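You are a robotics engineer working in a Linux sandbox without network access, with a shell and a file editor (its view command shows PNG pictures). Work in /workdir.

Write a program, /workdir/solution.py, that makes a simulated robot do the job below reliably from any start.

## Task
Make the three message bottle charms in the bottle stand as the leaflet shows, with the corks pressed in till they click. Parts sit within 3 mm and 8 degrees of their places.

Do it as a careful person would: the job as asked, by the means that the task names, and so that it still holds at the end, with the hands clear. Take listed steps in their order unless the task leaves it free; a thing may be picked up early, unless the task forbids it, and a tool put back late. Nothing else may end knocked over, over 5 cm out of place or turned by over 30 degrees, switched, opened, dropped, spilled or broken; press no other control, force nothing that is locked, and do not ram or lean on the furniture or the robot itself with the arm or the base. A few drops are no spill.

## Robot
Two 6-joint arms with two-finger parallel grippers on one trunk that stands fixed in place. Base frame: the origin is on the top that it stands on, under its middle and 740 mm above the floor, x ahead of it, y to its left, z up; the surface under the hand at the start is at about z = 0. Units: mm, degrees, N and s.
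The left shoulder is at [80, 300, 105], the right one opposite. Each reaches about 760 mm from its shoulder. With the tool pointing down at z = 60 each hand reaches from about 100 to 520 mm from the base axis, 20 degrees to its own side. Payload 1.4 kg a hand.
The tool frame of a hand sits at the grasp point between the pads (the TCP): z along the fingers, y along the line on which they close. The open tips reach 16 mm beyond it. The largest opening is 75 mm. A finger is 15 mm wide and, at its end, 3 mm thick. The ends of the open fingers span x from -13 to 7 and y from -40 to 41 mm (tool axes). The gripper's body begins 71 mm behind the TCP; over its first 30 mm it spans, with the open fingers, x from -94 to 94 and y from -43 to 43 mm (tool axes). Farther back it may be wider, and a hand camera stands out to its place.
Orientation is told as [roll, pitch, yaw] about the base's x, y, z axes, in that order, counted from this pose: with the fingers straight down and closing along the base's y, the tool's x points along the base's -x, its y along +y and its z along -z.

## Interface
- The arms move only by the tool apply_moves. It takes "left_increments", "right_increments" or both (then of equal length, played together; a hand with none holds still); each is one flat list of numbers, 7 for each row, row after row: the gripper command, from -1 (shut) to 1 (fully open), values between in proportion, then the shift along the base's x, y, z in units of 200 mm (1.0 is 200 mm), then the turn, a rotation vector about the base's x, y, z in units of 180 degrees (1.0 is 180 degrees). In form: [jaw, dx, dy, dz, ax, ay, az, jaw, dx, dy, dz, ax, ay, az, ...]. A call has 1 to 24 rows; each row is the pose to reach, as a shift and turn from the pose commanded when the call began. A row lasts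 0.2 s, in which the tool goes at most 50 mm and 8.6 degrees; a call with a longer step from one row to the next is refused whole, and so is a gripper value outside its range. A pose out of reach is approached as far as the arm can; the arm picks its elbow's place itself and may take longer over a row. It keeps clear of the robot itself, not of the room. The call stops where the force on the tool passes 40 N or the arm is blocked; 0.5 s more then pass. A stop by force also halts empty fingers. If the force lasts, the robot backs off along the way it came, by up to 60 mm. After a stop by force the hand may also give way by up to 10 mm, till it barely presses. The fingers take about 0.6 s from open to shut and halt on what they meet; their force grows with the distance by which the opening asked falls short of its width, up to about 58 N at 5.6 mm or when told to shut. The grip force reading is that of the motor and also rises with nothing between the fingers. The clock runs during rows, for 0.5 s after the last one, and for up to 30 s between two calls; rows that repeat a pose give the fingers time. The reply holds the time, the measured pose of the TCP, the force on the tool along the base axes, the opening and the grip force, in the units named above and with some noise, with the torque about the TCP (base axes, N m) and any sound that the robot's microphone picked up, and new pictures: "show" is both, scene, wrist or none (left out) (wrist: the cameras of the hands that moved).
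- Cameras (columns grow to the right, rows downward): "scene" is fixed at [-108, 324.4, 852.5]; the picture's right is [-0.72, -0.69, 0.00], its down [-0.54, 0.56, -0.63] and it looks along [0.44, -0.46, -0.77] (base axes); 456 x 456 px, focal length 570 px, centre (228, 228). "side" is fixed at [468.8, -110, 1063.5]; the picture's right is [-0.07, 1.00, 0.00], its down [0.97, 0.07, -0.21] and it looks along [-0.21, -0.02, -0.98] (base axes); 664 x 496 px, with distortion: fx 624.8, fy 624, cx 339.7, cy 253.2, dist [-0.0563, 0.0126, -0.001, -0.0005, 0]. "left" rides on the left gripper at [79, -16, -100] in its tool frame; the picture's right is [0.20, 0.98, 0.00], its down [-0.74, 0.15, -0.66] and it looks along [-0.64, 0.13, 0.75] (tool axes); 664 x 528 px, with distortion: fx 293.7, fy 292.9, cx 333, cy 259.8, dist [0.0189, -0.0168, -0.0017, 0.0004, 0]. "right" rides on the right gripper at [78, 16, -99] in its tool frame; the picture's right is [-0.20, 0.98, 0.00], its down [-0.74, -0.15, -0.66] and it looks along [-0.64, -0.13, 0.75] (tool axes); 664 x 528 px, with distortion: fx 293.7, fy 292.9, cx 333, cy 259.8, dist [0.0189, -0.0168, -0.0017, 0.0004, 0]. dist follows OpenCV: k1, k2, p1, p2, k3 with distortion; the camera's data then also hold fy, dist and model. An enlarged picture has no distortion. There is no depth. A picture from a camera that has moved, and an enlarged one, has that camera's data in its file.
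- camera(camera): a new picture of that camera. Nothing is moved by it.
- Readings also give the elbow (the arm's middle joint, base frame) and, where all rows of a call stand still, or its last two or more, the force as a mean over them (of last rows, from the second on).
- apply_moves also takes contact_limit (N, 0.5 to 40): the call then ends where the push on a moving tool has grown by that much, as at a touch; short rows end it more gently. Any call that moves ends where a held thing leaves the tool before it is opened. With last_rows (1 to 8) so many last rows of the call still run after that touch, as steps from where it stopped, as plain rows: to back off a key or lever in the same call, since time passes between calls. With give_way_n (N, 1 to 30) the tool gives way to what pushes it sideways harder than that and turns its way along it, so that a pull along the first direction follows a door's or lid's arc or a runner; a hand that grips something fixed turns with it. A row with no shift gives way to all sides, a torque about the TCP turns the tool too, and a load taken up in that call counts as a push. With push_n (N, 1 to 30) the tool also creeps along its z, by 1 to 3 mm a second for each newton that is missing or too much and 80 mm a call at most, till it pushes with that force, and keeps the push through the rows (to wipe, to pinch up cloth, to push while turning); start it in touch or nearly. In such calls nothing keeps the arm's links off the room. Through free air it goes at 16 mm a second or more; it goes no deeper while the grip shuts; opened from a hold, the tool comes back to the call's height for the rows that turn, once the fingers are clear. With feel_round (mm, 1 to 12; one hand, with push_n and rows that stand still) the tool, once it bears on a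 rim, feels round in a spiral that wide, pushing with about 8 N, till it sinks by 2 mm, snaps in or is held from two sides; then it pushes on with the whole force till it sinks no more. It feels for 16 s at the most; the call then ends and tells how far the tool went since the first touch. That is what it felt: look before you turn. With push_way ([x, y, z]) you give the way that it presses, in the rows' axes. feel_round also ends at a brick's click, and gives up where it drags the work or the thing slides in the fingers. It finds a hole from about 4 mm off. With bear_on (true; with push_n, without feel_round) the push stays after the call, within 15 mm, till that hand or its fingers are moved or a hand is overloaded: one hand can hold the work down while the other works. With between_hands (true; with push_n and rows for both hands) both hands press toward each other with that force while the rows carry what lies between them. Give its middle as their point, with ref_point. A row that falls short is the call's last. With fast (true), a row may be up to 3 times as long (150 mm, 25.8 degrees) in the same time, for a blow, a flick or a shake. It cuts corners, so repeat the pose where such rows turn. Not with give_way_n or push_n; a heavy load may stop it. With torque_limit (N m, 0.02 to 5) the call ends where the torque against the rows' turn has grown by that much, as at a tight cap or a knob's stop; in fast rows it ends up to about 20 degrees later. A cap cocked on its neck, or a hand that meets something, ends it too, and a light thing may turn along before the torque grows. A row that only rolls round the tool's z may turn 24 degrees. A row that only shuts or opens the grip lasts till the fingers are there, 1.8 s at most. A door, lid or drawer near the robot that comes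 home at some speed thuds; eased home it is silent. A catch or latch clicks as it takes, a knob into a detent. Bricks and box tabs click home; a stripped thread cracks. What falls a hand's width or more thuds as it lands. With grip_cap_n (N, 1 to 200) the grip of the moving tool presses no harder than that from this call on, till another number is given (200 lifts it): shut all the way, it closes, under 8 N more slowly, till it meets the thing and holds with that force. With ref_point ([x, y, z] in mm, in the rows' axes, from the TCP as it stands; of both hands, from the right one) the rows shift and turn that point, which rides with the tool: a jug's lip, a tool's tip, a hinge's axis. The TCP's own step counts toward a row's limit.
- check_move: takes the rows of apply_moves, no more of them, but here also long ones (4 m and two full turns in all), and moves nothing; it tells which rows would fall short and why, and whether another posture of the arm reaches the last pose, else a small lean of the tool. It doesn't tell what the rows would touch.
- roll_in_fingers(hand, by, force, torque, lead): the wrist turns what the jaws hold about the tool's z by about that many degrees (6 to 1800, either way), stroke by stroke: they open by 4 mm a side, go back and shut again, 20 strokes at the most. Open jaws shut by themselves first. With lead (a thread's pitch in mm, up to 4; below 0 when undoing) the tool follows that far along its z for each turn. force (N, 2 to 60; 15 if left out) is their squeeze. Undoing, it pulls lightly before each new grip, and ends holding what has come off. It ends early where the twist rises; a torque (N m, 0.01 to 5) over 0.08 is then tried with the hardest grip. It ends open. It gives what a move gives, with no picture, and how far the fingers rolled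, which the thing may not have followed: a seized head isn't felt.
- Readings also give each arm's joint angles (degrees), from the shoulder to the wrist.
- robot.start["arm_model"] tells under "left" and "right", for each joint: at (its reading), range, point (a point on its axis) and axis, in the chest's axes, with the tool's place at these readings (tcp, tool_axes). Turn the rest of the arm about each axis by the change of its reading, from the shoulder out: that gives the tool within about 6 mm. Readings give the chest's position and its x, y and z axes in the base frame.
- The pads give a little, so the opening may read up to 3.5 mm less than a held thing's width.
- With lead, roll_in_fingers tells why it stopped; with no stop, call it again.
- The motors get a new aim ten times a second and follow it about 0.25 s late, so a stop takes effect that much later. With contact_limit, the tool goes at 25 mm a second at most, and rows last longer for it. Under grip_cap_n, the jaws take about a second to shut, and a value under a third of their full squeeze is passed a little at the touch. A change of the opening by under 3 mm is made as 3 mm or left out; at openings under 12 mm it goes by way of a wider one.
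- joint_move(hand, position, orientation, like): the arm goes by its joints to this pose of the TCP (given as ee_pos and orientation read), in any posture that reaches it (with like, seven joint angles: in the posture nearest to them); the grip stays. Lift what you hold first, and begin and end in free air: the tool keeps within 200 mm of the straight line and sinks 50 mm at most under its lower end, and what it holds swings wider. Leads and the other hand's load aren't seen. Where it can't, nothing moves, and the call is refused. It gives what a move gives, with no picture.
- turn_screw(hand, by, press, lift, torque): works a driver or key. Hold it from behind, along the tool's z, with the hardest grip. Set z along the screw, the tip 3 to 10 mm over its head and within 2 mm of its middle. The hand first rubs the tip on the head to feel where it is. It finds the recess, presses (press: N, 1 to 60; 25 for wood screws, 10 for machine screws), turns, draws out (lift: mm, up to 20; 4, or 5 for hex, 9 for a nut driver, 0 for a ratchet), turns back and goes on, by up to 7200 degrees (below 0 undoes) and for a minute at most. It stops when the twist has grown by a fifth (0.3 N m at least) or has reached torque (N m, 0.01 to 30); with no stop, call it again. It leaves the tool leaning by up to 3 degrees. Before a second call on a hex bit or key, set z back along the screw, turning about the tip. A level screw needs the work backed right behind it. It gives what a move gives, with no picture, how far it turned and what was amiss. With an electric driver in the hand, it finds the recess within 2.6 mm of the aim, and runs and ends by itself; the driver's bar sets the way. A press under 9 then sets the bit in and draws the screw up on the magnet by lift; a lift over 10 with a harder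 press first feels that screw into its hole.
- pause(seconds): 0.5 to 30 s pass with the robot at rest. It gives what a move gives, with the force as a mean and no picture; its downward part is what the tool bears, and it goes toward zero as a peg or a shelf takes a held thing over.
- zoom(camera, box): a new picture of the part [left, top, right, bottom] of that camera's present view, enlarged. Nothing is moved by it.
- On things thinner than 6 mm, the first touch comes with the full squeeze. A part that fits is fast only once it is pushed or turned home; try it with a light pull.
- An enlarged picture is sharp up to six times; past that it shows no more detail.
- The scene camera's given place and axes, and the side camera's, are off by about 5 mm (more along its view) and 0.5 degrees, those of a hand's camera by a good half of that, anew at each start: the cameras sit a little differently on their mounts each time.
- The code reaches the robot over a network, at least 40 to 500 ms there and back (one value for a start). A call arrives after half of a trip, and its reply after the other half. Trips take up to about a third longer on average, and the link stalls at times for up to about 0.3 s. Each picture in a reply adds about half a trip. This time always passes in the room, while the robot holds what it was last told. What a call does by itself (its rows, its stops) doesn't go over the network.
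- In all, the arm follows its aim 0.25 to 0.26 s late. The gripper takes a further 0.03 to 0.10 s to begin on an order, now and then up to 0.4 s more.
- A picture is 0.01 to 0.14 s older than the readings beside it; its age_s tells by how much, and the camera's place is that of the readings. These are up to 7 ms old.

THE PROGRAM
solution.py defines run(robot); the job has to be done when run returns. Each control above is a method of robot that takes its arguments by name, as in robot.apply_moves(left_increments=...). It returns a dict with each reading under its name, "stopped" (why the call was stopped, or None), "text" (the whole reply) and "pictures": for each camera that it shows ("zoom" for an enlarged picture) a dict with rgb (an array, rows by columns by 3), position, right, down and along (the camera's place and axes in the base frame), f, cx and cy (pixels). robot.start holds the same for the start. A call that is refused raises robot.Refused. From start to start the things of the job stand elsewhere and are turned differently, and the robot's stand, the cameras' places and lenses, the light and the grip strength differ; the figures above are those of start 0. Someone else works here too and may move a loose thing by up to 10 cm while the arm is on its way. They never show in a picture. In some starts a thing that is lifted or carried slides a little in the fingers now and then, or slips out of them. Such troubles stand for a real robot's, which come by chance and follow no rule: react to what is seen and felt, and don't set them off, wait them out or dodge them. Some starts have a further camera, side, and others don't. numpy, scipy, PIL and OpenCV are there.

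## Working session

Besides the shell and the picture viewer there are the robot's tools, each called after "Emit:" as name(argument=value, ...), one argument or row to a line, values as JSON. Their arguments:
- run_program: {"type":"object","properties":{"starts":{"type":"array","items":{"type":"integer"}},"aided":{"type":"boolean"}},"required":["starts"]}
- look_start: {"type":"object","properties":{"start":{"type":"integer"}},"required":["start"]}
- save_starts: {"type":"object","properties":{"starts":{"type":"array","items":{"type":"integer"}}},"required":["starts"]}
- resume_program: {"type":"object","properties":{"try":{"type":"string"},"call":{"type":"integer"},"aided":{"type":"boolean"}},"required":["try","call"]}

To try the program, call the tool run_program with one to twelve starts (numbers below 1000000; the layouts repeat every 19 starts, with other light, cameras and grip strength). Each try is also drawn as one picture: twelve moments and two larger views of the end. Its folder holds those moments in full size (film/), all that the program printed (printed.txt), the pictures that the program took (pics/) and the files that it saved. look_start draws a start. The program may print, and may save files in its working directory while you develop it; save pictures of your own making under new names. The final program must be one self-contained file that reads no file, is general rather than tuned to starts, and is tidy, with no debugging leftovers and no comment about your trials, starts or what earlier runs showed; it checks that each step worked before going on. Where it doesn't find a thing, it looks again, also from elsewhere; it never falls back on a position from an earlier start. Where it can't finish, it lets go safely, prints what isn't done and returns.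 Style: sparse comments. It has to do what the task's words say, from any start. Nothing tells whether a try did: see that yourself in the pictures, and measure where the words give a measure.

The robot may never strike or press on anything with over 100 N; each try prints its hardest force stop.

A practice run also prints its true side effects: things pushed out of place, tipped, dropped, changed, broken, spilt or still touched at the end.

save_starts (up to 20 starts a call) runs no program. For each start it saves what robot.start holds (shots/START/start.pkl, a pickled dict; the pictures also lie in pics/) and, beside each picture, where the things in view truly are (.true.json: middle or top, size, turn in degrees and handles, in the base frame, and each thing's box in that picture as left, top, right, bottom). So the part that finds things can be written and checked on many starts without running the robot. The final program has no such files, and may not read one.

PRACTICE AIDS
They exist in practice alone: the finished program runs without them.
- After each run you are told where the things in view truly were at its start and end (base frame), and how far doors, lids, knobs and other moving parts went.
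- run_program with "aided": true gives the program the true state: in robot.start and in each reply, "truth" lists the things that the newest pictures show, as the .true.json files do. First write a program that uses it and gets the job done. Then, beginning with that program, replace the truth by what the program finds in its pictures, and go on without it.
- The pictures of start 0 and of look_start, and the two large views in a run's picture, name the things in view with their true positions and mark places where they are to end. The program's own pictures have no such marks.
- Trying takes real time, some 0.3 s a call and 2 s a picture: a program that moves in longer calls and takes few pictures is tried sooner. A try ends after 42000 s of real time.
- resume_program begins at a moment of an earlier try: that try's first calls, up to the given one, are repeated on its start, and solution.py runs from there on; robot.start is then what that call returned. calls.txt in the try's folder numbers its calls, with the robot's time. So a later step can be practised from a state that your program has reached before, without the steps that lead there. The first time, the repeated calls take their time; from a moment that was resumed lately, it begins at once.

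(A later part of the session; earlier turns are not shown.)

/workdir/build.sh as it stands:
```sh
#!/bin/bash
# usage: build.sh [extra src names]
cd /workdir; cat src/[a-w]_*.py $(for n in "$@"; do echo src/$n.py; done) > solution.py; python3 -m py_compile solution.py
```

Emit:
run_program(
  starts=[609,612,450,545,602,613],
  aided=false,
)

```text
start 609: the program ran to its end; ended at 17 s after 4 calls; force stops 0; side effects: none; picture: runs/059_start609/film.png
truly, at the start (base frame, mm): charm bottle middle [451.0, -36.0, 37.0], turned 164.0 degrees; pink glass pearl middle [363.0, -413.0, 15.0], turned -123.0 degrees; blue paper scroll middle [459.0, -435.0, 23.0], turned 66.0 degrees; charm bottle middle [326.0, 144.0, 37.0], turned 7.0 degrees; yellow glass pearl middle [349.0, -319.0, 7.0], turned 35.0 degrees; green paper scroll middle [388.0, -456.0, 23.0], turned -97.0 degrees; charm bottle middle [341.0, 29.0, 37.0], turned 99.0 degrees; teal glass pearl middle [389.0, -365.0, 15.0], turned -63.0 degrees; red paper scroll middle [467.0, -375.0, 23.0], turned 155.0 degrees; cork stopper middle [476.0, 215.0, 10.0], turned -91.0 degrees; cork stopper middle [404.0, 143.0, 18.0], turned -83.0 degrees; cork stopper middle [378.0, 66.0, 18.0], turned -178.0 degrees; floral fabric middle [387.0, 330.0, 23.0], its own corners [[320.0, 420.0, 5.0], [261.0, 324.0, 0.0], [400.0, 241.0, 26.0], [513.0, 247.0, 2.0]], 23% lying open; bottle stand middle [317.0, -197.0, 11.0], turned -90.0 degrees; black glass pearl middle [307.0, -427.0, 18.0], turned -90.0 degrees; scroll board middle [357.0, -452.0, 9.0], turned -90.0 degrees
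truly, at the end (base frame, mm): charm bottle middle [451.0, -36.0, 37.0], turned 164.0 degrees; pink glass pearl middle [363.0, -413.0, 15.0], turned -123.0 degrees; blue paper scroll middle [459.0, -435.0, 23.0], turned 66.0 degrees; charm bottle middle [326.0, 144.0, 37.0], turned 7.0 degrees; yellow glass pearl middle [349.0, -319.0, 7.0], turned 35.0 degrees; green paper scroll middle [388.0, -456.0, 23.0], turned -97.0 degrees; charm bottle middle [341.0, 29.0, 37.0], turned 99.0 degrees; teal glass pearl middle [389.0, -365.0, 15.0], turned -63.0 degrees; red paper scroll middle [467.0, -375.0, 23.0], turned 155.0 degrees; cork stopper middle [476.0, 215.0, 10.0], turned -91.0 degrees; cork stopper middle [404.0, 143.0, 18.0], turned -83.0 degrees; cork stopper middle [378.0, 66.0, 18.0], turned -178.0 degrees; black glass pearl middle [307.0, -427.0, 18.0], turned -90.0 degrees; bottle stand middle [317.0, -197.0, 11.0], turned -90.0 degrees; floral fabric middle [387.0, 330.0, 23.0], its own corners [[320.0, 420.0, 5.0], [261.0, 324.0, 0.0], [400.0, 241.0, 26.0], [513.0, 247.0, 2.0]], 23% lying open; scroll board middle [357.0, -452.0, 9.0], turned -90.0 degrees
CRASH work 
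Not done: the left charm lacks its bottle.
Not done: the middle charm lacks its bottle.
Not done: the right charm lacks its bottle.

start 612: the program ran to its end; ended at 18 s after 4 calls; force stops 0; side effects: none; picture: runs/059_start612/film.png
truly, at the start (base frame, mm): charm bottle middle [366.0, 124.0, 37.0], turned -101.0 degrees; pink glass pearl middle [349.0, -505.0, 15.0], turned -120.0 degrees; blue paper scroll middle [340.0, -400.0, 23.0], turned 4.0 degrees; charm bottle middle [313.0, 160.0, 37.0], turned 76.0 degrees; yellow glass pearl middle [450.0, -580.0, 15.0], turned -68.0 degrees; green paper scroll middle [323.0, -571.0, 23.0], turned 61.0 degrees; charm bottle middle [294.0, -38.0, 37.0], turned 78.0 degrees; red paper scroll middle [361.0, -360.0, 23.0], turned -134.0 degrees; cork stopper middle [347.0, 32.0, 18.0], turned -150.0 degrees; cork stopper middle [470.0, 86.0, 18.0], turned -86.0 degrees; cork stopper middle [475.0, -8.0, 18.0], turned -70.0 degrees; floral fabric middle [387.0, 330.0, 24.0], its own corners [[320.0, 420.0, 5.0], [261.0, 324.0, 0.0], [400.0, 241.0, 26.0], [510.0, 243.0, 1.0]], 23% lying open; bottle stand middle [317.0, -197.0, 11.0], turned -90.0 degrees; black glass pearl middle [310.0, -445.0, 18.0], turned -99.0 degrees; scroll board middle [356.0, -477.0, 9.0], turned -99.0 degrees; bottle charm leaflet middle [624.0, -231.0, 133.0], turned -92.0 degrees
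truly, at the end (base frame, mm): charm bottle middle [366.0, 124.0, 37.0], turned -101.0 degrees; pink glass pearl middle [349.0, -505.0, 15.0], turned -120.0 degrees; charm bottle middle [313.0, 160.0, 37.0], turned 76.0 degrees; yellow glass pearl middle [450.0, -580.0, 15.0], turned -68.0 degrees; green paper scroll middle [323.0, -571.0, 23.0], turned 61.0 degrees; charm bottle middle [294.0, -38.0, 37.0], turned 78.0 degrees; cork stopper middle [347.0, 32.0, 18.0], turned -150.0 degrees; cork stopper middle [470.0, 86.0, 18.0], turned -86.0 degrees; cork stopper middle [475.0, -8.0, 18.0], turned -70.0 degrees; floral fabric middle [387.0, 330.0, 24.0], its own corners [[320.0, 420.0, 5.0], [261.0, 324.0, 0.0], [400.0, 241.0, 26.0], [510.0, 243.0, 1.0]], 23% lying open; bottle stand middle [317.0, -197.0, 11.0], turned -90.0 degrees; black glass pearl middle [310.0, -445.0, 18.0], turned -99.0 degrees
CRASH work 
Not done: the left charm lacks its bottle.
Not done: the middle charm lacks its bottle.
Not done: the right charm lacks its bottle.

start 450: the program ran to its end; ended at 18 s after 4 calls; force stops 0; side effects: none; picture: runs/059_start450/film.png
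truly, at the start (base frame, mm): charm bottle middle [420.0, -13.0, 10.0], turned 89.0 degrees; pink glass pearl middle [223.0, -369.0, 7.0], turned -2.0 degrees; blue paper scroll middle [271.0, -566.0, 23.0], turned 58.0 degrees; charm bottle middle [382.0, 181.0, 10.0], turned 179.0 degrees; yellow glass pearl middle [288.0, -461.0, 15.0], turned 153.0 degrees; green paper scroll middle [225.0, -415.0, 23.0], turned 165.0 degrees; charm bottle middle [262.0, 120.0, 37.0], turned -113.0 degrees; teal glass pearl middle [240.0, -571.0, 15.0], turned -61.0 degrees; red paper scroll middle [237.0, -494.0, 23.0], turned -18.0 degrees; cork stopper middle [402.0, 86.0, 10.0], turned -101.0 degrees; cork stopper middle [466.0, -57.0, 10.0], turned 8.0 degrees; cork stopper middle [209.0, 125.0, 18.0], turned 39.0 degrees; bottle charm leaflet middle [521.0, -321.0, 133.0], turned -91.0 degrees; floral fabric middle [288.0, 280.0, 22.0], its own corners [[221.0, 371.0, 6.0], [161.0, 274.0, 0.0], [300.0, 191.0, 23.0], [410.0, 196.0, 1.0]], 23% lying open; bottle stand middle [217.0, -247.0, 11.0], turned -90.0 degrees; purple paper scroll middle [317.0, -527.0, 23.0], turned -90.0 degrees
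truly, at the end (base frame, mm): charm bottle middle [420.0, -13.0, 10.0], turned 89.0 degrees; pink glass pearl middle [223.0, -369.0, 7.0], turned -2.0 degrees; blue paper scroll middle [271.0, -566.0, 23.0], turned 58.0 degrees; charm bottle middle [382.0, 181.0, 10.0], turned 179.0 degrees; yellow glass pearl middle [288.0, -461.0, 15.0], turned 153.0 degrees; green paper scroll middle [225.0, -415.0, 23.0], turned 165.0 degrees; charm bottle middle [262.0, 120.0, 37.0], turned -113.0 degrees; teal glass pearl middle [240.0, -571.0, 15.0], turned -61.0 degrees; red paper scroll middle [237.0, -494.0, 23.0], turned -18.0 degrees; cork stopper middle [402.0, 86.0, 10.0], turned -101.0 degrees; cork stopper middle [466.0, -57.0, 10.0], turned 8.0 degrees; cork stopper middle [209.0, 125.0, 18.0], turned 39.0 degrees; floral fabric middle [288.0, 280.0, 22.0], its own corners [[221.0, 371.0, 6.0], [161.0, 274.0, 0.0], [300.0, 191.0, 23.0], [410.0, 196.0, 1.0]], 23% lying open; bottle stand middle [217.0, -247.0, 11.0], turned -90.0 degrees; bottle charm leaflet middle [521.0, -321.0, 133.0], turned -91.0 degrees; black glass pearl middle [207.0, -477.0, 18.0], turned -90.0 degrees
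CRASH work 
Not done: the left charm lacks its bottle.
Not done: the middle charm lacks its bottle.
Not done: the right charm lacks its bottle.

start 545: the program ran to its end; ended at 17 s after 4 calls; force stops 0; side effects: none; picture: runs/059_start545/film.png
truly, at the start (base frame, mm): charm bottle middle [420.0, -13.0, 10.0], turned 89.0 degrees; pink glass pearl middle [223.0, -369.0, 7.0], turned -2.0 degrees; blue paper scroll middle [271.0, -566.0, 23.0], turned 58.0 degrees; charm bottle middle [382.0, 181.0, 10.0], turned 179.0 degrees; yellow glass pearl middle [288.0, -461.0, 15.0], turned 153.0 degrees; green paper scroll middle [225.0, -415.0, 23.0], turned 165.0 degrees; charm bottle middle [262.0, 120.0, 37.0], turned -113.0 degrees; teal glass pearl middle [240.0, -571.0, 15.0], turned -61.0 degrees; red paper scroll middle [237.0, -494.0, 23.0], turned -18.0 degrees; cork stopper middle [402.0, 86.0, 10.0], turned -101.0 degrees; cork stopper middle [466.0, -57.0, 10.0], turned 8.0 degrees; cork stopper middle [209.0, 125.0, 18.0], turned 39.0 degrees; bottle charm leaflet middle [521.0, -321.0, 133.0], turned -91.0 degrees; floral fabric middle [288.0, 280.0, 22.0], its own corners [[221.0, 371.0, 5.0], [161.0, 274.0, 0.0], [300.0, 191.0, 23.0], [410.0, 196.0, 1.0]], 23% lying open; bottle stand middle [217.0, -247.0, 11.0], turned -90.0 degrees; purple paper scroll middle [317.0, -527.0, 23.0], turned -90.0 degrees
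truly, at the end (base frame, mm): charm bottle middle [420.0, -13.0, 10.0], turned 89.0 degrees; pink glass pearl middle [223.0, -369.0, 7.0], turned -2.0 degrees; blue paper scroll middle [271.0, -566.0, 23.0], turned 58.0 degrees; charm bottle middle [382.0, 181.0, 10.0], turned 179.0 degrees; yellow glass pearl middle [288.0, -461.0, 15.0], turned 153.0 degrees; green paper scroll middle [225.0, -415.0, 23.0], turned 165.0 degrees; charm bottle middle [262.0, 120.0, 37.0], turned -113.0 degrees; teal glass pearl middle [240.0, -571.0, 15.0], turned -61.0 degrees; red paper scroll middle [237.0, -494.0, 23.0], turned -18.0 degrees; cork stopper middle [402.0, 86.0, 10.0], turned -101.0 degrees; cork stopper middle [466.0, -57.0, 10.0], turned 8.0 degrees; cork stopper middle [209.0, 125.0, 18.0], turned 39.0 degrees; floral fabric middle [288.0, 280.0, 22.0], its own corners [[221.0, 371.0, 5.0], [161.0, 274.0, 0.0], [300.0, 191.0, 23.0], [410.0, 196.0, 1.0]], 23% lying open; bottle stand middle [217.0, -247.0, 11.0], turned -90.0 degrees; bottle charm leaflet middle [521.0, -321.0, 133.0], turned -91.0 degrees; black glass pearl middle [207.0, -477.0, 18.0], turned -90.0 degrees
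CRASH work 
Not done: the left charm lacks its bottle.
Not done: the middle charm lacks its bottle.
Not done: the right charm lacks its bottle.

start 602: the program ran to its end; ended at 17 s after 4 calls; force stops 0; side effects: none; picture: runs/059_start602/film.png
truly, at the start (base frame, mm): charm bottle middle [420.0, -13.0, 10.0], turned 89.0 degrees; pink glass pearl middle [223.0, -369.0, 7.0], turned -2.0 degrees; blue paper scroll middle [271.0, -566.0, 23.0], turned 58.0 degrees; charm bottle middle [382.0, 181.0, 10.0], turned 179.0 degrees; yellow glass pearl middle [288.0, -461.0, 15.0], turned 153.0 degrees; green paper scroll middle [225.0, -415.0, 23.0], turned 165.0 degrees; charm bottle middle [262.0, 120.0, 37.0], turned -113.0 degrees; teal glass pearl middle [240.0, -571.0, 15.0], turned -61.0 degrees; red paper scroll middle [237.0, -494.0, 23.0], turned -18.0 degrees; cork stopper middle [402.0, 86.0, 10.0], turned -101.0 degrees; cork stopper middle [466.0, -57.0, 10.0], turned 8.0 degrees; cork stopper middle [209.0, 125.0, 18.0], turned 39.0 degrees; bottle charm leaflet middle [521.0, -321.0, 133.0], turned -91.0 degrees; floral fabric middle [288.0, 280.0, 22.0], its own corners [[221.0, 371.0, 6.0], [161.0, 274.0, 0.0], [300.0, 191.0, 23.0], [410.0, 196.0, 1.0]], 23% lying open; bottle stand middle [217.0, -247.0, 11.0], turned -90.0 degrees; purple paper scroll middle [317.0, -527.0, 23.0], turned -90.0 degrees
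truly, at the end (base frame, mm): charm bottle middle [420.0, -13.0, 10.0], turned 89.0 degrees; pink glass pearl middle [223.0, -369.0, 7.0], turned -2.0 degrees; blue paper scroll middle [271.0, -566.0, 23.0], turned 58.0 degrees; charm bottle middle [382.0, 181.0, 10.0], turned 179.0 degrees; yellow glass pearl middle [288.0, -461.0, 15.0], turned 153.0 degrees; green paper scroll middle [225.0, -415.0, 23.0], turned 165.0 degrees; charm bottle middle [262.0, 120.0, 37.0], turned -113.0 degrees; teal glass pearl middle [240.0, -571.0, 15.0], turned -61.0 degrees; red paper scroll middle [237.0, -494.0, 23.0], turned -18.0 degrees; cork stopper middle [402.0, 86.0, 10.0], turned -101.0 degrees; cork stopper middle [466.0, -57.0, 10.0], turned 8.0 degrees; cork stopper middle [209.0, 125.0, 18.0], turned 39.0 degrees; floral fabric middle [288.0, 280.0, 22.0], its own corners [[221.0, 371.0, 6.0], [161.0, 274.0, 0.0], [300.0, 191.0, 23.0], [410.0, 196.0, 1.0]], 23% lying open; bottle stand middle [217.0, -247.0, 11.0], turned -90.0 degrees; bottle charm leaflet middle [521.0, -321.0, 133.0], turned -91.0 degrees; black glass pearl middle [207.0, -477.0, 18.0], turned -90.0 degrees
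CRASH work 
Not done: the left charm lacks its bottle.
Not done: the middle charm lacks its bottle.
Not done: the right charm lacks its bottle.

start 613: the program ran to its end; ended at 17 s after 4 calls; force stops 0; side effects: none; picture: runs/059_start613/film.png
truly, at the start (base frame, mm): charm bottle middle [240.0, -113.0, 37.0], turned 86.0 degrees; pink glass pearl middle [395.0, -498.0, 15.0], turned 166.0 degrees; blue paper scroll middle [377.0, -558.0, 23.0], turned -45.0 degrees; charm bottle middle [396.0, 0.0, 10.0], turned 86.0 degrees; yellow glass pearl middle [325.0, -677.0, 15.0], turned 142.0 degrees; green paper scroll middle [247.0, -417.0, 15.0], turned 69.0 degrees; charm bottle middle [349.0, -51.0, 37.0], turned 87.0 degrees; teal glass pearl middle [390.0, -663.0, 15.0], turned 27.0 degrees; red paper scroll middle [393.0, -615.0, 23.0], turned 12.0 degrees; cork stopper middle [239.0, 119.0, 10.0], turned -96.0 degrees; cork stopper middle [268.0, -153.0, 18.0], turned 166.0 degrees; cork stopper middle [335.0, 2.0, 18.0], turned -62.0 degrees; black glass pearl middle [222.0, -535.0, 18.0], turned -90.0 degrees; scroll board middle [272.0, -560.0, 9.0], turned -90.0 degrees; floral fabric middle [287.0, 230.0, 24.0], its own corners [[220.0, 320.0, 5.0], [161.0, 224.0, 0.0], [300.0, 141.0, 26.0], [410.0, 143.0, 1.0]], 23% lying open; purple paper scroll middle [332.0, -584.0, 23.0], turned -90.0 degrees
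truly, at the end (base frame, mm): charm bottle middle [240.0, -113.0, 37.0], turned 86.0 degrees; pink glass pearl middle [395.0, -498.0, 15.0], turned 166.0 degrees; blue paper scroll middle [377.0, -558.0, 23.0], turned -45.0 degrees; charm bottle middle [396.0, 0.0, 10.0], turned 86.0 degrees; yellow glass pearl middle [325.0, -677.0, 15.0], turned 142.0 degrees; green paper scroll middle [247.0, -417.0, 15.0], turned 69.0 degrees; charm bottle middle [349.0, -51.0, 37.0], turned 87.0 degrees; teal glass pearl middle [390.0, -663.0, 15.0], turned 27.0 degrees; red paper scroll middle [393.0, -615.0, 23.0], turned 12.0 degrees; cork stopper middle [239.0, 119.0, 10.0], turned -96.0 degrees; cork stopper middle [268.0, -153.0, 18.0], turned 166.0 degrees; cork stopper middle [335.0, 2.0, 18.0], turned -62.0 degrees; floral fabric middle [287.0, 230.0, 24.0], its own corners [[220.0, 320.0, 5.0], [161.0, 224.0, 0.0], [300.0, 141.0, 26.0], [410.0, 143.0, 1.0]], 23% lying open; bottle stand middle [217.0, -297.0, 11.0], turned -90.0 degrees; bottle charm leaflet middle [522.0, -180.0, 133.0], turned -91.0 degrees
CRASH work 
Not done: the left charm lacks its bottle.
Not done: the middle charm lacks its bottle.
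Not done: the right charm lacks its bottle.
```

```bash
cd /workdir && cp bak/final2.py solution.py; tail -22 runs/059_start609/log.txt
```

```text
    ~~~~~~~~~~~~~^^
  File "solution.py", line 1639, in map_room
    views, doubted = self.tour(skipped)
                     ~~~~~~~~~^^^^^^^^^
  File "solution.py", line 2677, in tour
    views, doubted = _tour(self, skipped)
                     ~~~~~^^^^^^^^^^^^^^^
  File "solution.py", line 1627, in tour
    view = self.look_at(arm, np.array([*target, 0.0]), distance, slant=10 * (k % 3), unlike=used)
  File "solution.py", line 1602, in look_at
    return self.look(arm)
           ~~~~~~~~~^^^^^
  File "solution.py", line 1680, in look
    view = super().look(arm)
  File "solution.py", line 2582, in look
    v = _look(self, arm); keep(v, arm, 'wide')
                          ~~~~^^^^^^^^^^^^^^^^
  File "solution.py", line 2570, in keep
    DEV['views'].append(dict(n=DEV['n'], k=DEV['k'], things=list(DEV['things']), leaflet=DEV.get('leaflet'), tag=tag, hand=arm.hand, pic={k: v for k, v in DEV['pic'].items() if k != 'rgb'}, T=view.T.copy(), lens=arm.lens,
                                                                                                                                                           ~~~^^^^^^^
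KeyError: 'pic'
```

```bash
cd /workdir && ./build.sh x_dev x_exp x_only x_tour && tail -15 solution.py
```

```text
def finish():
    pickle.dump(DEV['views'], open('views.pkl', 'wb')); pickle.dump(DEV['fits'], open('fits.pkl', 'wb'))

_run = run
def run(robot):
    try: _run(Spy(robot))
    finally: say('END'); finish()

ORDER = {"bottle": [None] * 3}
_tour = Cell.tour
def tour(self, skipped):
    views, doubted = _tour(self, skipped)
    print('tour', skipped, len(views), doubted, self.astray, {n[:3]: self.estimate[n].round(1).tolist() for n in self.estimate.known})
    return views, doubted | {'bottle board'}
Cell.tour = tour
```

Emit:
run_program(
  starts=[609,612,613,545],
  aided=false,
)

```text
start 609: the program ran to its end; ended at 362 s after 209 calls; force stops 0; side effects: none; picture: runs/060_start609/film.png
truly, at the start (base frame, mm): charm bottle middle [451.0, -36.0, 37.0], turned 164.0 degrees; pink glass pearl middle [363.0, -413.0, 15.0], turned -123.0 degrees; blue paper scroll middle [459.0, -435.0, 23.0], turned 66.0 degrees; charm bottle middle [326.0, 144.0, 37.0], turned 7.0 degrees; yellow glass pearl middle [349.0, -319.0, 7.0], turned 35.0 degrees; green paper scroll middle [388.0, -456.0, 23.0], turned -97.0 degrees; charm bottle middle [341.0, 29.0, 37.0], turned 99.0 degrees; teal glass pearl middle [389.0, -365.0, 15.0], turned -63.0 degrees; red paper scroll middle [467.0, -375.0, 23.0], turned 155.0 degrees; cork stopper middle [476.0, 215.0, 10.0], turned -91.0 degrees; cork stopper middle [404.0, 143.0, 18.0], turned -83.0 degrees; cork stopper middle [378.0, 66.0, 18.0], turned -178.0 degrees; floral fabric middle [387.0, 330.0, 23.0], its own corners [[320.0, 420.0, 5.0], [261.0, 324.0, 0.0], [400.0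, 241.0, 26.0], [513.0, 247.0, 2.0]], 23% lying open; bottle stand middle [317.0, -197.0, 11.0], turned -90.0 degrees; black glass pearl middle [307.0, -427.0, 18.0], turned -90.0 degrees; scroll board middle [357.0, -452.0, 9.0], turned -90.0 degrees
truly, at the end (base frame, mm): charm bottle middle [317.0, -141.0, 41.0], turned 164.0 degrees; pink glass pearl middle [363.0, -413.0, 15.0], turned -123.0 degrees; blue paper scroll middle [459.0, -435.0, 23.0], turned 66.0 degrees; charm bottle middle [317.0, -253.0, 41.0], turned -43.0 degrees; yellow glass pearl middle [349.0, -319.0, 7.0], turned 35.0 degrees; green paper scroll middle [388.0, -456.0, 23.0], turned -97.0 degrees; charm bottle middle [317.0, -197.0, 41.0], turned 71.0 degrees; teal glass pearl middle [389.0, -365.0, 15.0], turned -63.0 degrees; red paper scroll middle [467.0, -375.0, 23.0], turned 155.0 degrees; cork stopper middle [476.0, 215.0, 10.0], turned -91.0 degrees; cork stopper middle [404.0, 143.0, 18.0], turned -83.0 degrees; cork stopper middle [378.0, 66.0, 18.0], turned -178.0 degrees; black glass pearl middle [307.0, -427.0, 18.0], turned -90.0 degrees; bottle stand middle [317.0, -197.0, 11.0], turned -90.0 degrees; floral fabric middle [387.0, 330.0, 23.0], its own corners [[320.0, 420.0, 5.0], [261.0, 324.0, 0.0], [400.0, 241.0, 26.0], [513.0, 247.0, 2.0]], 23% lying open; scroll board middle [357.0, -452.0, 9.0], turned -90.0 degrees
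tour 0 10 set() set() {'sta': [310.5, -199.6, -90.3], 'bot': [350.3, 32.9, -92.4], 'scr': [349.0, -455.2, -90.3]}
tour 2 10 set() set() {'sta': [310.3, -198.1, -90.2], 'bot': [349.9, 34.4, -92.3], 'scr': [349.4, -453.3, -90.2]}
tour 3 10 set() set() {'sta': [310.8, -198.8, -90.4], 'bot': [351.4, 33.4, -92.5], 'scr': [349.1, -454.2, -90.4]}
Not done: the left charm was not seen upright with its eyelet to the front.
Not done: the middle charm was not seen upright with its eyelet to the front.
Not done: the right charm was not seen upright with its eyelet to the front.

start 612: the program ran to its end; ended at 426 s after 210 calls; force stops 0; side effects: none; picture: runs/060_start612/film.png
truly, at the start (base frame, mm): charm bottle middle [366.0, 124.0, 37.0], turned -101.0 degrees; pink glass pearl middle [349.0, -505.0, 15.0], turned -120.0 degrees; blue paper scroll middle [340.0, -400.0, 23.0], turned 4.0 degrees; charm bottle middle [313.0, 160.0, 37.0], turned 76.0 degrees; yellow glass pearl middle [450.0, -580.0, 15.0], turned -68.0 degrees; green paper scroll middle [323.0, -571.0, 23.0], turned 61.0 degrees; charm bottle middle [294.0, -38.0, 37.0], turned 78.0 degrees; red paper scroll middle [361.0, -360.0, 23.0], turned -134.0 degrees; cork stopper middle [347.0, 32.0, 18.0], turned -150.0 degrees; cork stopper middle [470.0, 86.0, 18.0], turned -86.0 degrees; cork stopper middle [475.0, -8.0, 18.0], turned -70.0 degrees; floral fabric middle [387.0, 330.0, 24.0], its own corners [[320.0, 420.0, 5.0], [261.0, 324.0, 0.0], [400.0, 241.0, 26.0], [510.0, 243.0, 1.0]], 23% lying open; bottle stand middle [317.0, -197.0, 11.0], turned -90.0 degrees; black glass pearl middle [310.0, -445.0, 18.0], turned -99.0 degrees; scroll board middle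 [356.0, -477.0, 9.0], turned -99.0 degrees; bottle charm leaflet middle [624.0, -231.0, 133.0], turned -92.0 degrees
truly, at the end (base frame, mm): charm bottle middle [317.0, -197.0, 41.0], turned -131.0 degrees; pink glass pearl middle [349.0, -505.0, 15.0], turned -120.0 degrees; blue paper scroll middle [340.0, -400.0, 23.0], turned 4.0 degrees; charm bottle middle [317.0, -253.0, 41.0], turned 24.0 degrees; yellow glass pearl middle [450.0, -580.0, 15.0], turned -68.0 degrees; green paper scroll middle [323.0, -571.0, 23.0], turned 61.0 degrees; charm bottle middle [317.0, -141.0, 41.0], turned 64.0 degrees; red paper scroll middle [361.0, -360.0, 23.0], turned -134.0 degrees; cork stopper middle [347.0, 32.0, 18.0], turned -150.0 degrees; cork stopper middle [470.0, 86.0, 18.0], turned -86.0 degrees; cork stopper middle [475.0, -8.0, 18.0], turned -70.0 degrees; floral fabric middle [387.0, 330.0, 24.0], its own corners [[320.0, 420.0, 5.0], [261.0, 324.0, 0.0], [400.0, 241.0, 26.0], [510.0, 243.0, 1.0]], 23% lying open; bottle stand middle [317.0, -197.0, 11.0], turned -90.0 degrees; black glass pearl middle [310.0, -445.0, 18.0], turned -99.0 degrees
tour 0 9 set() set() {'sta': [311.4, -197.2, -89.8], 'scr': [351.2, -477.4, -98.6], 'bot': [350.6, 58.2, -89.8]}
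tour 2 10 set() set() {'sta': [311.7, -195.8, -89.7], 'bot': [350.4, 59.6, -89.7], 'scr': [351.6, -475.9, -98.7]}
tour 3 10 set() set() {'sta': [310.6, -196.2, -89.8], 'scr': [350.4, -476.2, -98.6], 'bot': [350.2, 58.8, -89.8]}
Not done: the left charm was not seen upright with its eyelet to the front.
Not done: the middle charm was not seen upright with its eyelet to the front.
Not done: the right charm was not seen upright with its eyelet to the front.

start 613: the program ran to its end; ended at 423 s after 251 calls; force stops 0; side effects: none; picture: runs/060_start613/film.png
truly, at the start (base frame, mm): charm bottle middle [240.0, -113.0, 37.0], turned 86.0 degrees; pink glass pearl middle [395.0, -498.0, 15.0], turned 166.0 degrees; blue paper scroll middle [377.0, -558.0, 23.0], turned -45.0 degrees; charm bottle middle [396.0, 0.0, 10.0], turned 86.0 degrees; yellow glass pearl middle [325.0, -677.0, 15.0], turned 142.0 degrees; green paper scroll middle [247.0, -417.0, 15.0], turned 69.0 degrees; charm bottle middle [349.0, -51.0, 37.0], turned 87.0 degrees; teal glass pearl middle [390.0, -663.0, 15.0], turned 27.0 degrees; red paper scroll middle [393.0, -615.0, 23.0], turned 12.0 degrees; cork stopper middle [239.0, 119.0, 10.0], turned -96.0 degrees; cork stopper middle [268.0, -153.0, 18.0], turned 166.0 degrees; cork stopper middle [335.0, 2.0, 18.0], turned -62.0 degrees; black glass pearl middle [222.0, -535.0, 18.0], turned -90.0 degrees; scroll board middle [272.0, -560.0, 9.0], turned -90.0 degrees; floral fabric middle [287.0, 230.0, 24.0], its own corners [[220.0, 320.0, 5.0], [161.0, 224.0, 0.0], [300.0, 141.0, 26.0], [410.0, 143.0, 1.0]], 23% lying open; purple paper scroll middle [332.0, -584.0, 23.0], turned -90.0 degrees
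truly, at the end (base frame, mm): charm bottle middle [217.0, -241.0, 41.0], turned 53.0 degrees; pink glass pearl middle [395.0, -498.0, 15.0], turned 166.0 degrees; blue paper scroll middle [377.0, -558.0, 23.0], turned -45.0 degrees; charm bottle middle [217.0, -353.0, 41.0], turned -52.0 degrees; yellow glass pearl middle [325.0, -677.0, 15.0], turned 142.0 degrees; green paper scroll middle [247.0, -417.0, 15.0], turned 69.0 degrees; charm bottle middle [218.0, -297.0, 41.0], turned 16.0 degrees; teal glass pearl middle [390.0, -663.0, 15.0], turned 27.0 degrees; red paper scroll middle [393.0, -615.0, 23.0], turned 12.0 degrees; cork stopper middle [239.0, 119.0, 10.0], turned -96.0 degrees; cork stopper middle [268.0, -153.0, 18.0], turned -36.0 degrees; cork stopper middle [335.0, 2.0, 18.0], turned -62.0 degrees; floral fabric middle [287.0, 230.0, 24.0], its own corners [[220.0, 320.0, 5.0], [161.0, 224.0, 0.0], [300.0, 141.0, 26.0], [410.0, 143.0, 1.0]], 23% lying open; bottle stand middle [217.0, -297.0, 11.0], turned -90.0 degrees; bottle charm leaflet middle [522.0, -180.0, 133.0], turned -91.0 degrees
tour 0 10 set() set() {'scr': [262.6, -560.2, -89.6], 'bot': [223.7, -52.8, -95.2], 'sta': [208.4, -297.2, -90.1]}
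tour 2 10 set() set() {'scr': [263.6, -561.4, -89.7], 'sta': [209.9, -298.3, -90.1], 'bot': [225.1, -53.8, -95.1]}
tour 3 10 set() set() {'scr': [262.8, -560.5, -89.7], 'bot': [224.0, -53.1, -95.1], 'sta': [209.0, -297.6, -90.1]}
Not done: the left charm was not seen upright with its eyelet to the front.
Not done: the middle charm was not seen upright with its eyelet to the front.
Not done: the right charm was not seen upright with its eyelet to the front.

start 545: the program ran to its end; ended at 507 s after 291 calls; force stops 0; side effects: none; picture: runs/060_start545/film.png
truly, at the start (base frame, mm): charm bottle middle [420.0, -13.0, 10.0], turned 89.0 degrees; pink glass pearl middle [223.0, -369.0, 7.0], turned -2.0 degrees; blue paper scroll middle [271.0, -566.0, 23.0], turned 58.0 degrees; charm bottle middle [382.0, 181.0, 10.0], turned 179.0 degrees; yellow glass pearl middle [288.0, -461.0, 15.0], turned 153.0 degrees; green paper scroll middle [225.0, -415.0, 23.0], turned 165.0 degrees; charm bottle middle [262.0, 120.0, 37.0], turned -113.0 degrees; teal glass pearl middle [240.0, -571.0, 15.0], turned -61.0 degrees; red paper scroll middle [237.0, -494.0, 23.0], turned -18.0 degrees; cork stopper middle [402.0, 86.0, 10.0], turned -101.0 degrees; cork stopper middle [466.0, -57.0, 10.0], turned 8.0 degrees; cork stopper middle [209.0, 125.0, 18.0], turned 39.0 degrees; bottle charm leaflet middle [521.0, -321.0, 133.0], turned -91.0 degrees; floral fabric middle [288.0, 280.0, 22.0], its own corners [[221.0, 371.0, 5.0], [161.0, 274.0, 0.0], [300.0, 191.0, 23.0], [410.0, 196.0, 1.0]], 23% lying open; bottle stand middle [217.0, -247.0, 11.0], turned -90.0 degrees; purple paper scroll middle [317.0, -527.0, 23.0], turned -90.0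 degrees
truly, at the end (base frame, mm): charm bottle middle [217.0, -247.0, 41.0], turned -147.0 degrees; pink glass pearl middle [223.0, -369.0, 7.0], turned -2.0 degrees; blue paper scroll middle [271.0, -566.0, 23.0], turned 58.0 degrees; charm bottle middle [217.0, -303.0, 41.0], turned 115.0 degrees; yellow glass pearl middle [288.0, -461.0, 15.0], turned 153.0 degrees; green paper scroll middle [225.0, -415.0, 23.0], turned 165.0 degrees; charm bottle middle [217.0, -191.0, 41.0], turned -170.0 degrees; teal glass pearl middle [240.0, -571.0, 15.0], turned -61.0 degrees; red paper scroll middle [237.0, -494.0, 23.0], turned -18.0 degrees; cork stopper middle [402.0, 86.0, 10.0], turned -101.0 degrees; cork stopper middle [466.0, -57.0, 10.0], turned 8.0 degrees; cork stopper middle [209.0, 125.0, 18.0], turned 39.0 degrees; floral fabric middle [290.0, 280.0, 22.0], its own corners [[221.0, 371.0, 6.0], [161.0, 274.0, 0.0], [302.0, 186.0, 21.0], [419.0, 200.0, 1.0]], 24% lying open; bottle stand middle [217.0, -247.0, 11.0], turned -90.0 degrees; bottle charm leaflet middle [521.0, -321.0, 133.0], turned -91.0 degrees
tour 0 9 set() set() {'sta': [216.3, -245.3, -89.7], 'scr': [257.6, -500.1, -89.7], 'bot': [255.1, 9.7, -89.8]}
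tour 2 9 set() set() {'sta': [215.7, -245.2, -89.9], 'scr': [256.3, -500.2, -89.9], 'bot': [255.2, 10.0, -89.9]}
tour 3 9 set() set() {'sta': [216.4, -245.6, -89.7], 'scr': [257.9, -500.4, -89.6], 'bot': [254.9, 9.5, -89.8]}
fabric 9 False
Not done: the left charm was not seen upright with its eyelet to the front.
Not done: the middle charm was not seen upright with its eyelet to the front.
Not done: the right charm was not seen upright with its eyelet to the front.
```

```bash
cd /workdir && ./build.sh && python3 wrapl.py; cp solution.py bak/final3.py; diff bak/final2.py solution.py; python3 -m pyflakes solution.py 2>/dev/null | head
```

```text
317c317
<     """Pairs the fixture's edges with steps of colour up to reach pixels away."""
---
>     """Pairs the fixture's edges with steps of colour up to reach pixels away; also gives the normals of those shown."""
328c328
<     return own[found], n[found], (uv + n * offset[:, None])[found], int(shown.sum())
---
>     return own[found], n[found], (uv + n * offset[:, None])[found], out[found], out[shown]
331,332c331,338
< def felt_score(view, name, place, cameras):
<     """For each camera pose, how well the outline of a board's felt agrees with the picture."""
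---
> def matched_share(matched, shown):
>     """The share of edges that matched, by their normals; low if those facing along x or along y did not."""
>     ways = [[((np.abs(out[:, 0]) > 0.6) == lengthwise).sum() for out in (matched, shown)] for lengthwise in (0, 1)]
>     return min([len(matched) / max(len(shown), 1)] + [3 * good / due for good, due in ways if due >= 20])
> 
> 
> def rough_score(view, name, place, cameras):
>     """For each camera pose, how well the stand's edges or the outline of a board's felt agree with the picture."""
334c340
<     keep = change[:, 2] != 0
---
>     keep = (change[:, 2] != 0) | (name == "stand")
336c342
<     step = blueness(sample(view.rgb, inner)) - blueness(sample(view.rgb, outer))
---
>     step = (np.log((sample(view.rgb, outer) + 8) / (sample(view.rgb, inner) + 8)) * change[keep]).sum(-1)
435a442,444
> Tally = collections.namedtuple("Tally", "good shown share")
> 
> 
442a452,454
>         self.reset()
> 
>     def reset(self):
488c500
<             own = grid([-80, 0, 80], [0] if name == "stand" else [-100, 0, 100], [15])
---
>             own = fixture_edges(name, EZ * 500)[0][::7]
494c506
<         """Fits fixtures' edges from x on; gives the state, its covariance, and (points matched, number in view)."""
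---
>         """Fits fixtures' edges from x on; gives the state, its covariance and a tally for each fixture."""
501,502c513,514
<                 own, n, seen, shown = match_edges(view, name, flat(*x[self.index[name]]), reach, T)
<                 tally[name] = (own[:0], shown)
---
>                 own, n, seen, out, shown = match_edges(view, name, flat(*x[self.index[name]]), reach, T)
>                 tally[name] = Tally(own[:0], len(shown), 0.0)
506c518,519
<                     tally[name] = (own[np.abs(r) < 0.8], shown)
---
>                     good = np.abs(r) < 0.8
>                     tally[name] = Tally(own[good], len(shown), matched_share(out[good], shown))
518,519c531,533
<         turns = grid(np.arange(-7, 7.1, 1.0), np.arange(-7, 7.1, 1.0), np.arange(-4, 4.1, 2.0))
<         scores = sum(felt_score(view, name, self.place(name), [T @ pose(rot(t)) for t in turns]) for name in names)
---
>         turns = grid(np.arange(-10, 10.1, 1.0), np.arange(-10, 10.1, 1.0), np.arange(-6, 6.1, 2.0))
>         cameras = [T @ pose(rot(t)) for t in turns]
>         scores = sum(rough_score(view, name, self.place(name), cameras) for name in names) - 0.06 * norm(turns) ** 2
529,532c543,546
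<             boards = [name for name in names if name != "stand"]
<             start = self.aimed(view, hand, camera, boards) if doubt > 7 and boards else self.x
<             x, P, tally = self.fit(view, hand, camera, names, self.x, self.P, 3 + 3 * doubt, start)
<             share = {name: len(good) / shown for name, (good, shown) in tally.items() if shown > 70}
---
>             starts = [self.x, self.aimed(view, hand, camera, names)] if doubt > 7 else [self.x]
>             fits = [self.fit(view, hand, camera, names, self.x, self.P, 3 + 3 * doubt, start) for start in starts]
>             x, P, tally = max(fits, key=lambda fit: sum(row.share * row.shown for row in fit[2].values()))
>             share = {name: row.share for name, row in tally.items() if row.shown > 70}
534c548
<             if worst is None or share[worst] > 0.3:
---
>             if worst is None or share[worst] > (0.5 if doubt > 7 and len(share) == 1 else 0.3):
555c569
<             good, shown = tally[name]
---
>             good, shown, share = tally[name]
561,562c575,576
<             if whole and len(good) / max(shown, 1) > best[0]:
<                 best = (len(good) / shown, x, after)
---
>             if whole and share > best[0]:
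>                 best = (share, x, after)
1391a1406,1407
> TOURS = {"right": [(320, -480), (300, -250), (360, -20), (340, -400), (300, -200), (330, -600)],
>          "left": [(340, 40), (380, 120), (320, -40), (360, 20)]}
1602,1607c1618,1621
<     def map_room(self):
<         """Finds the boards, the stand and the leaflet, and calibrates both arms on them."""
<         views = []
<         tours = {"right": [(320, -480), (300, -250), (360, -20), (340, -400), (300, -200), (330, -600)],
<                  "left": [(340, 40), (380, 120), (320, -40), (360, 20)]}
<         for hand, targets in tours.items():
---
>     def tour(self, skipped):
>         """Looks over the table with both hands, from some target on; gives the pictures and what failed to match."""
>         views, doubted = [], set()
>         for hand, targets in TOURS.items():
1609c1623
<             for k, target in enumerate(targets * 2):
---
>             for k, target in enumerate(np.roll(targets * 2, -skipped, axis=0)):
1614a1629
>                 doubted |= self.astray
1616a1632,1641
>         return views, doubted
> 
>     def map_room(self):
>         """Finds the boards, the stand and the leaflet, and calibrates both arms on them; anew if the pictures clash."""
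>         for skipped in (0, 2, 3):
>             self.estimate.reset()
>             self.astray = set()
>             views, doubted = self.tour(skipped)
>             if len(self.estimate.known) == len(RACKS) and doubted <= {"stand"} and not self.astray:
>                 break
```

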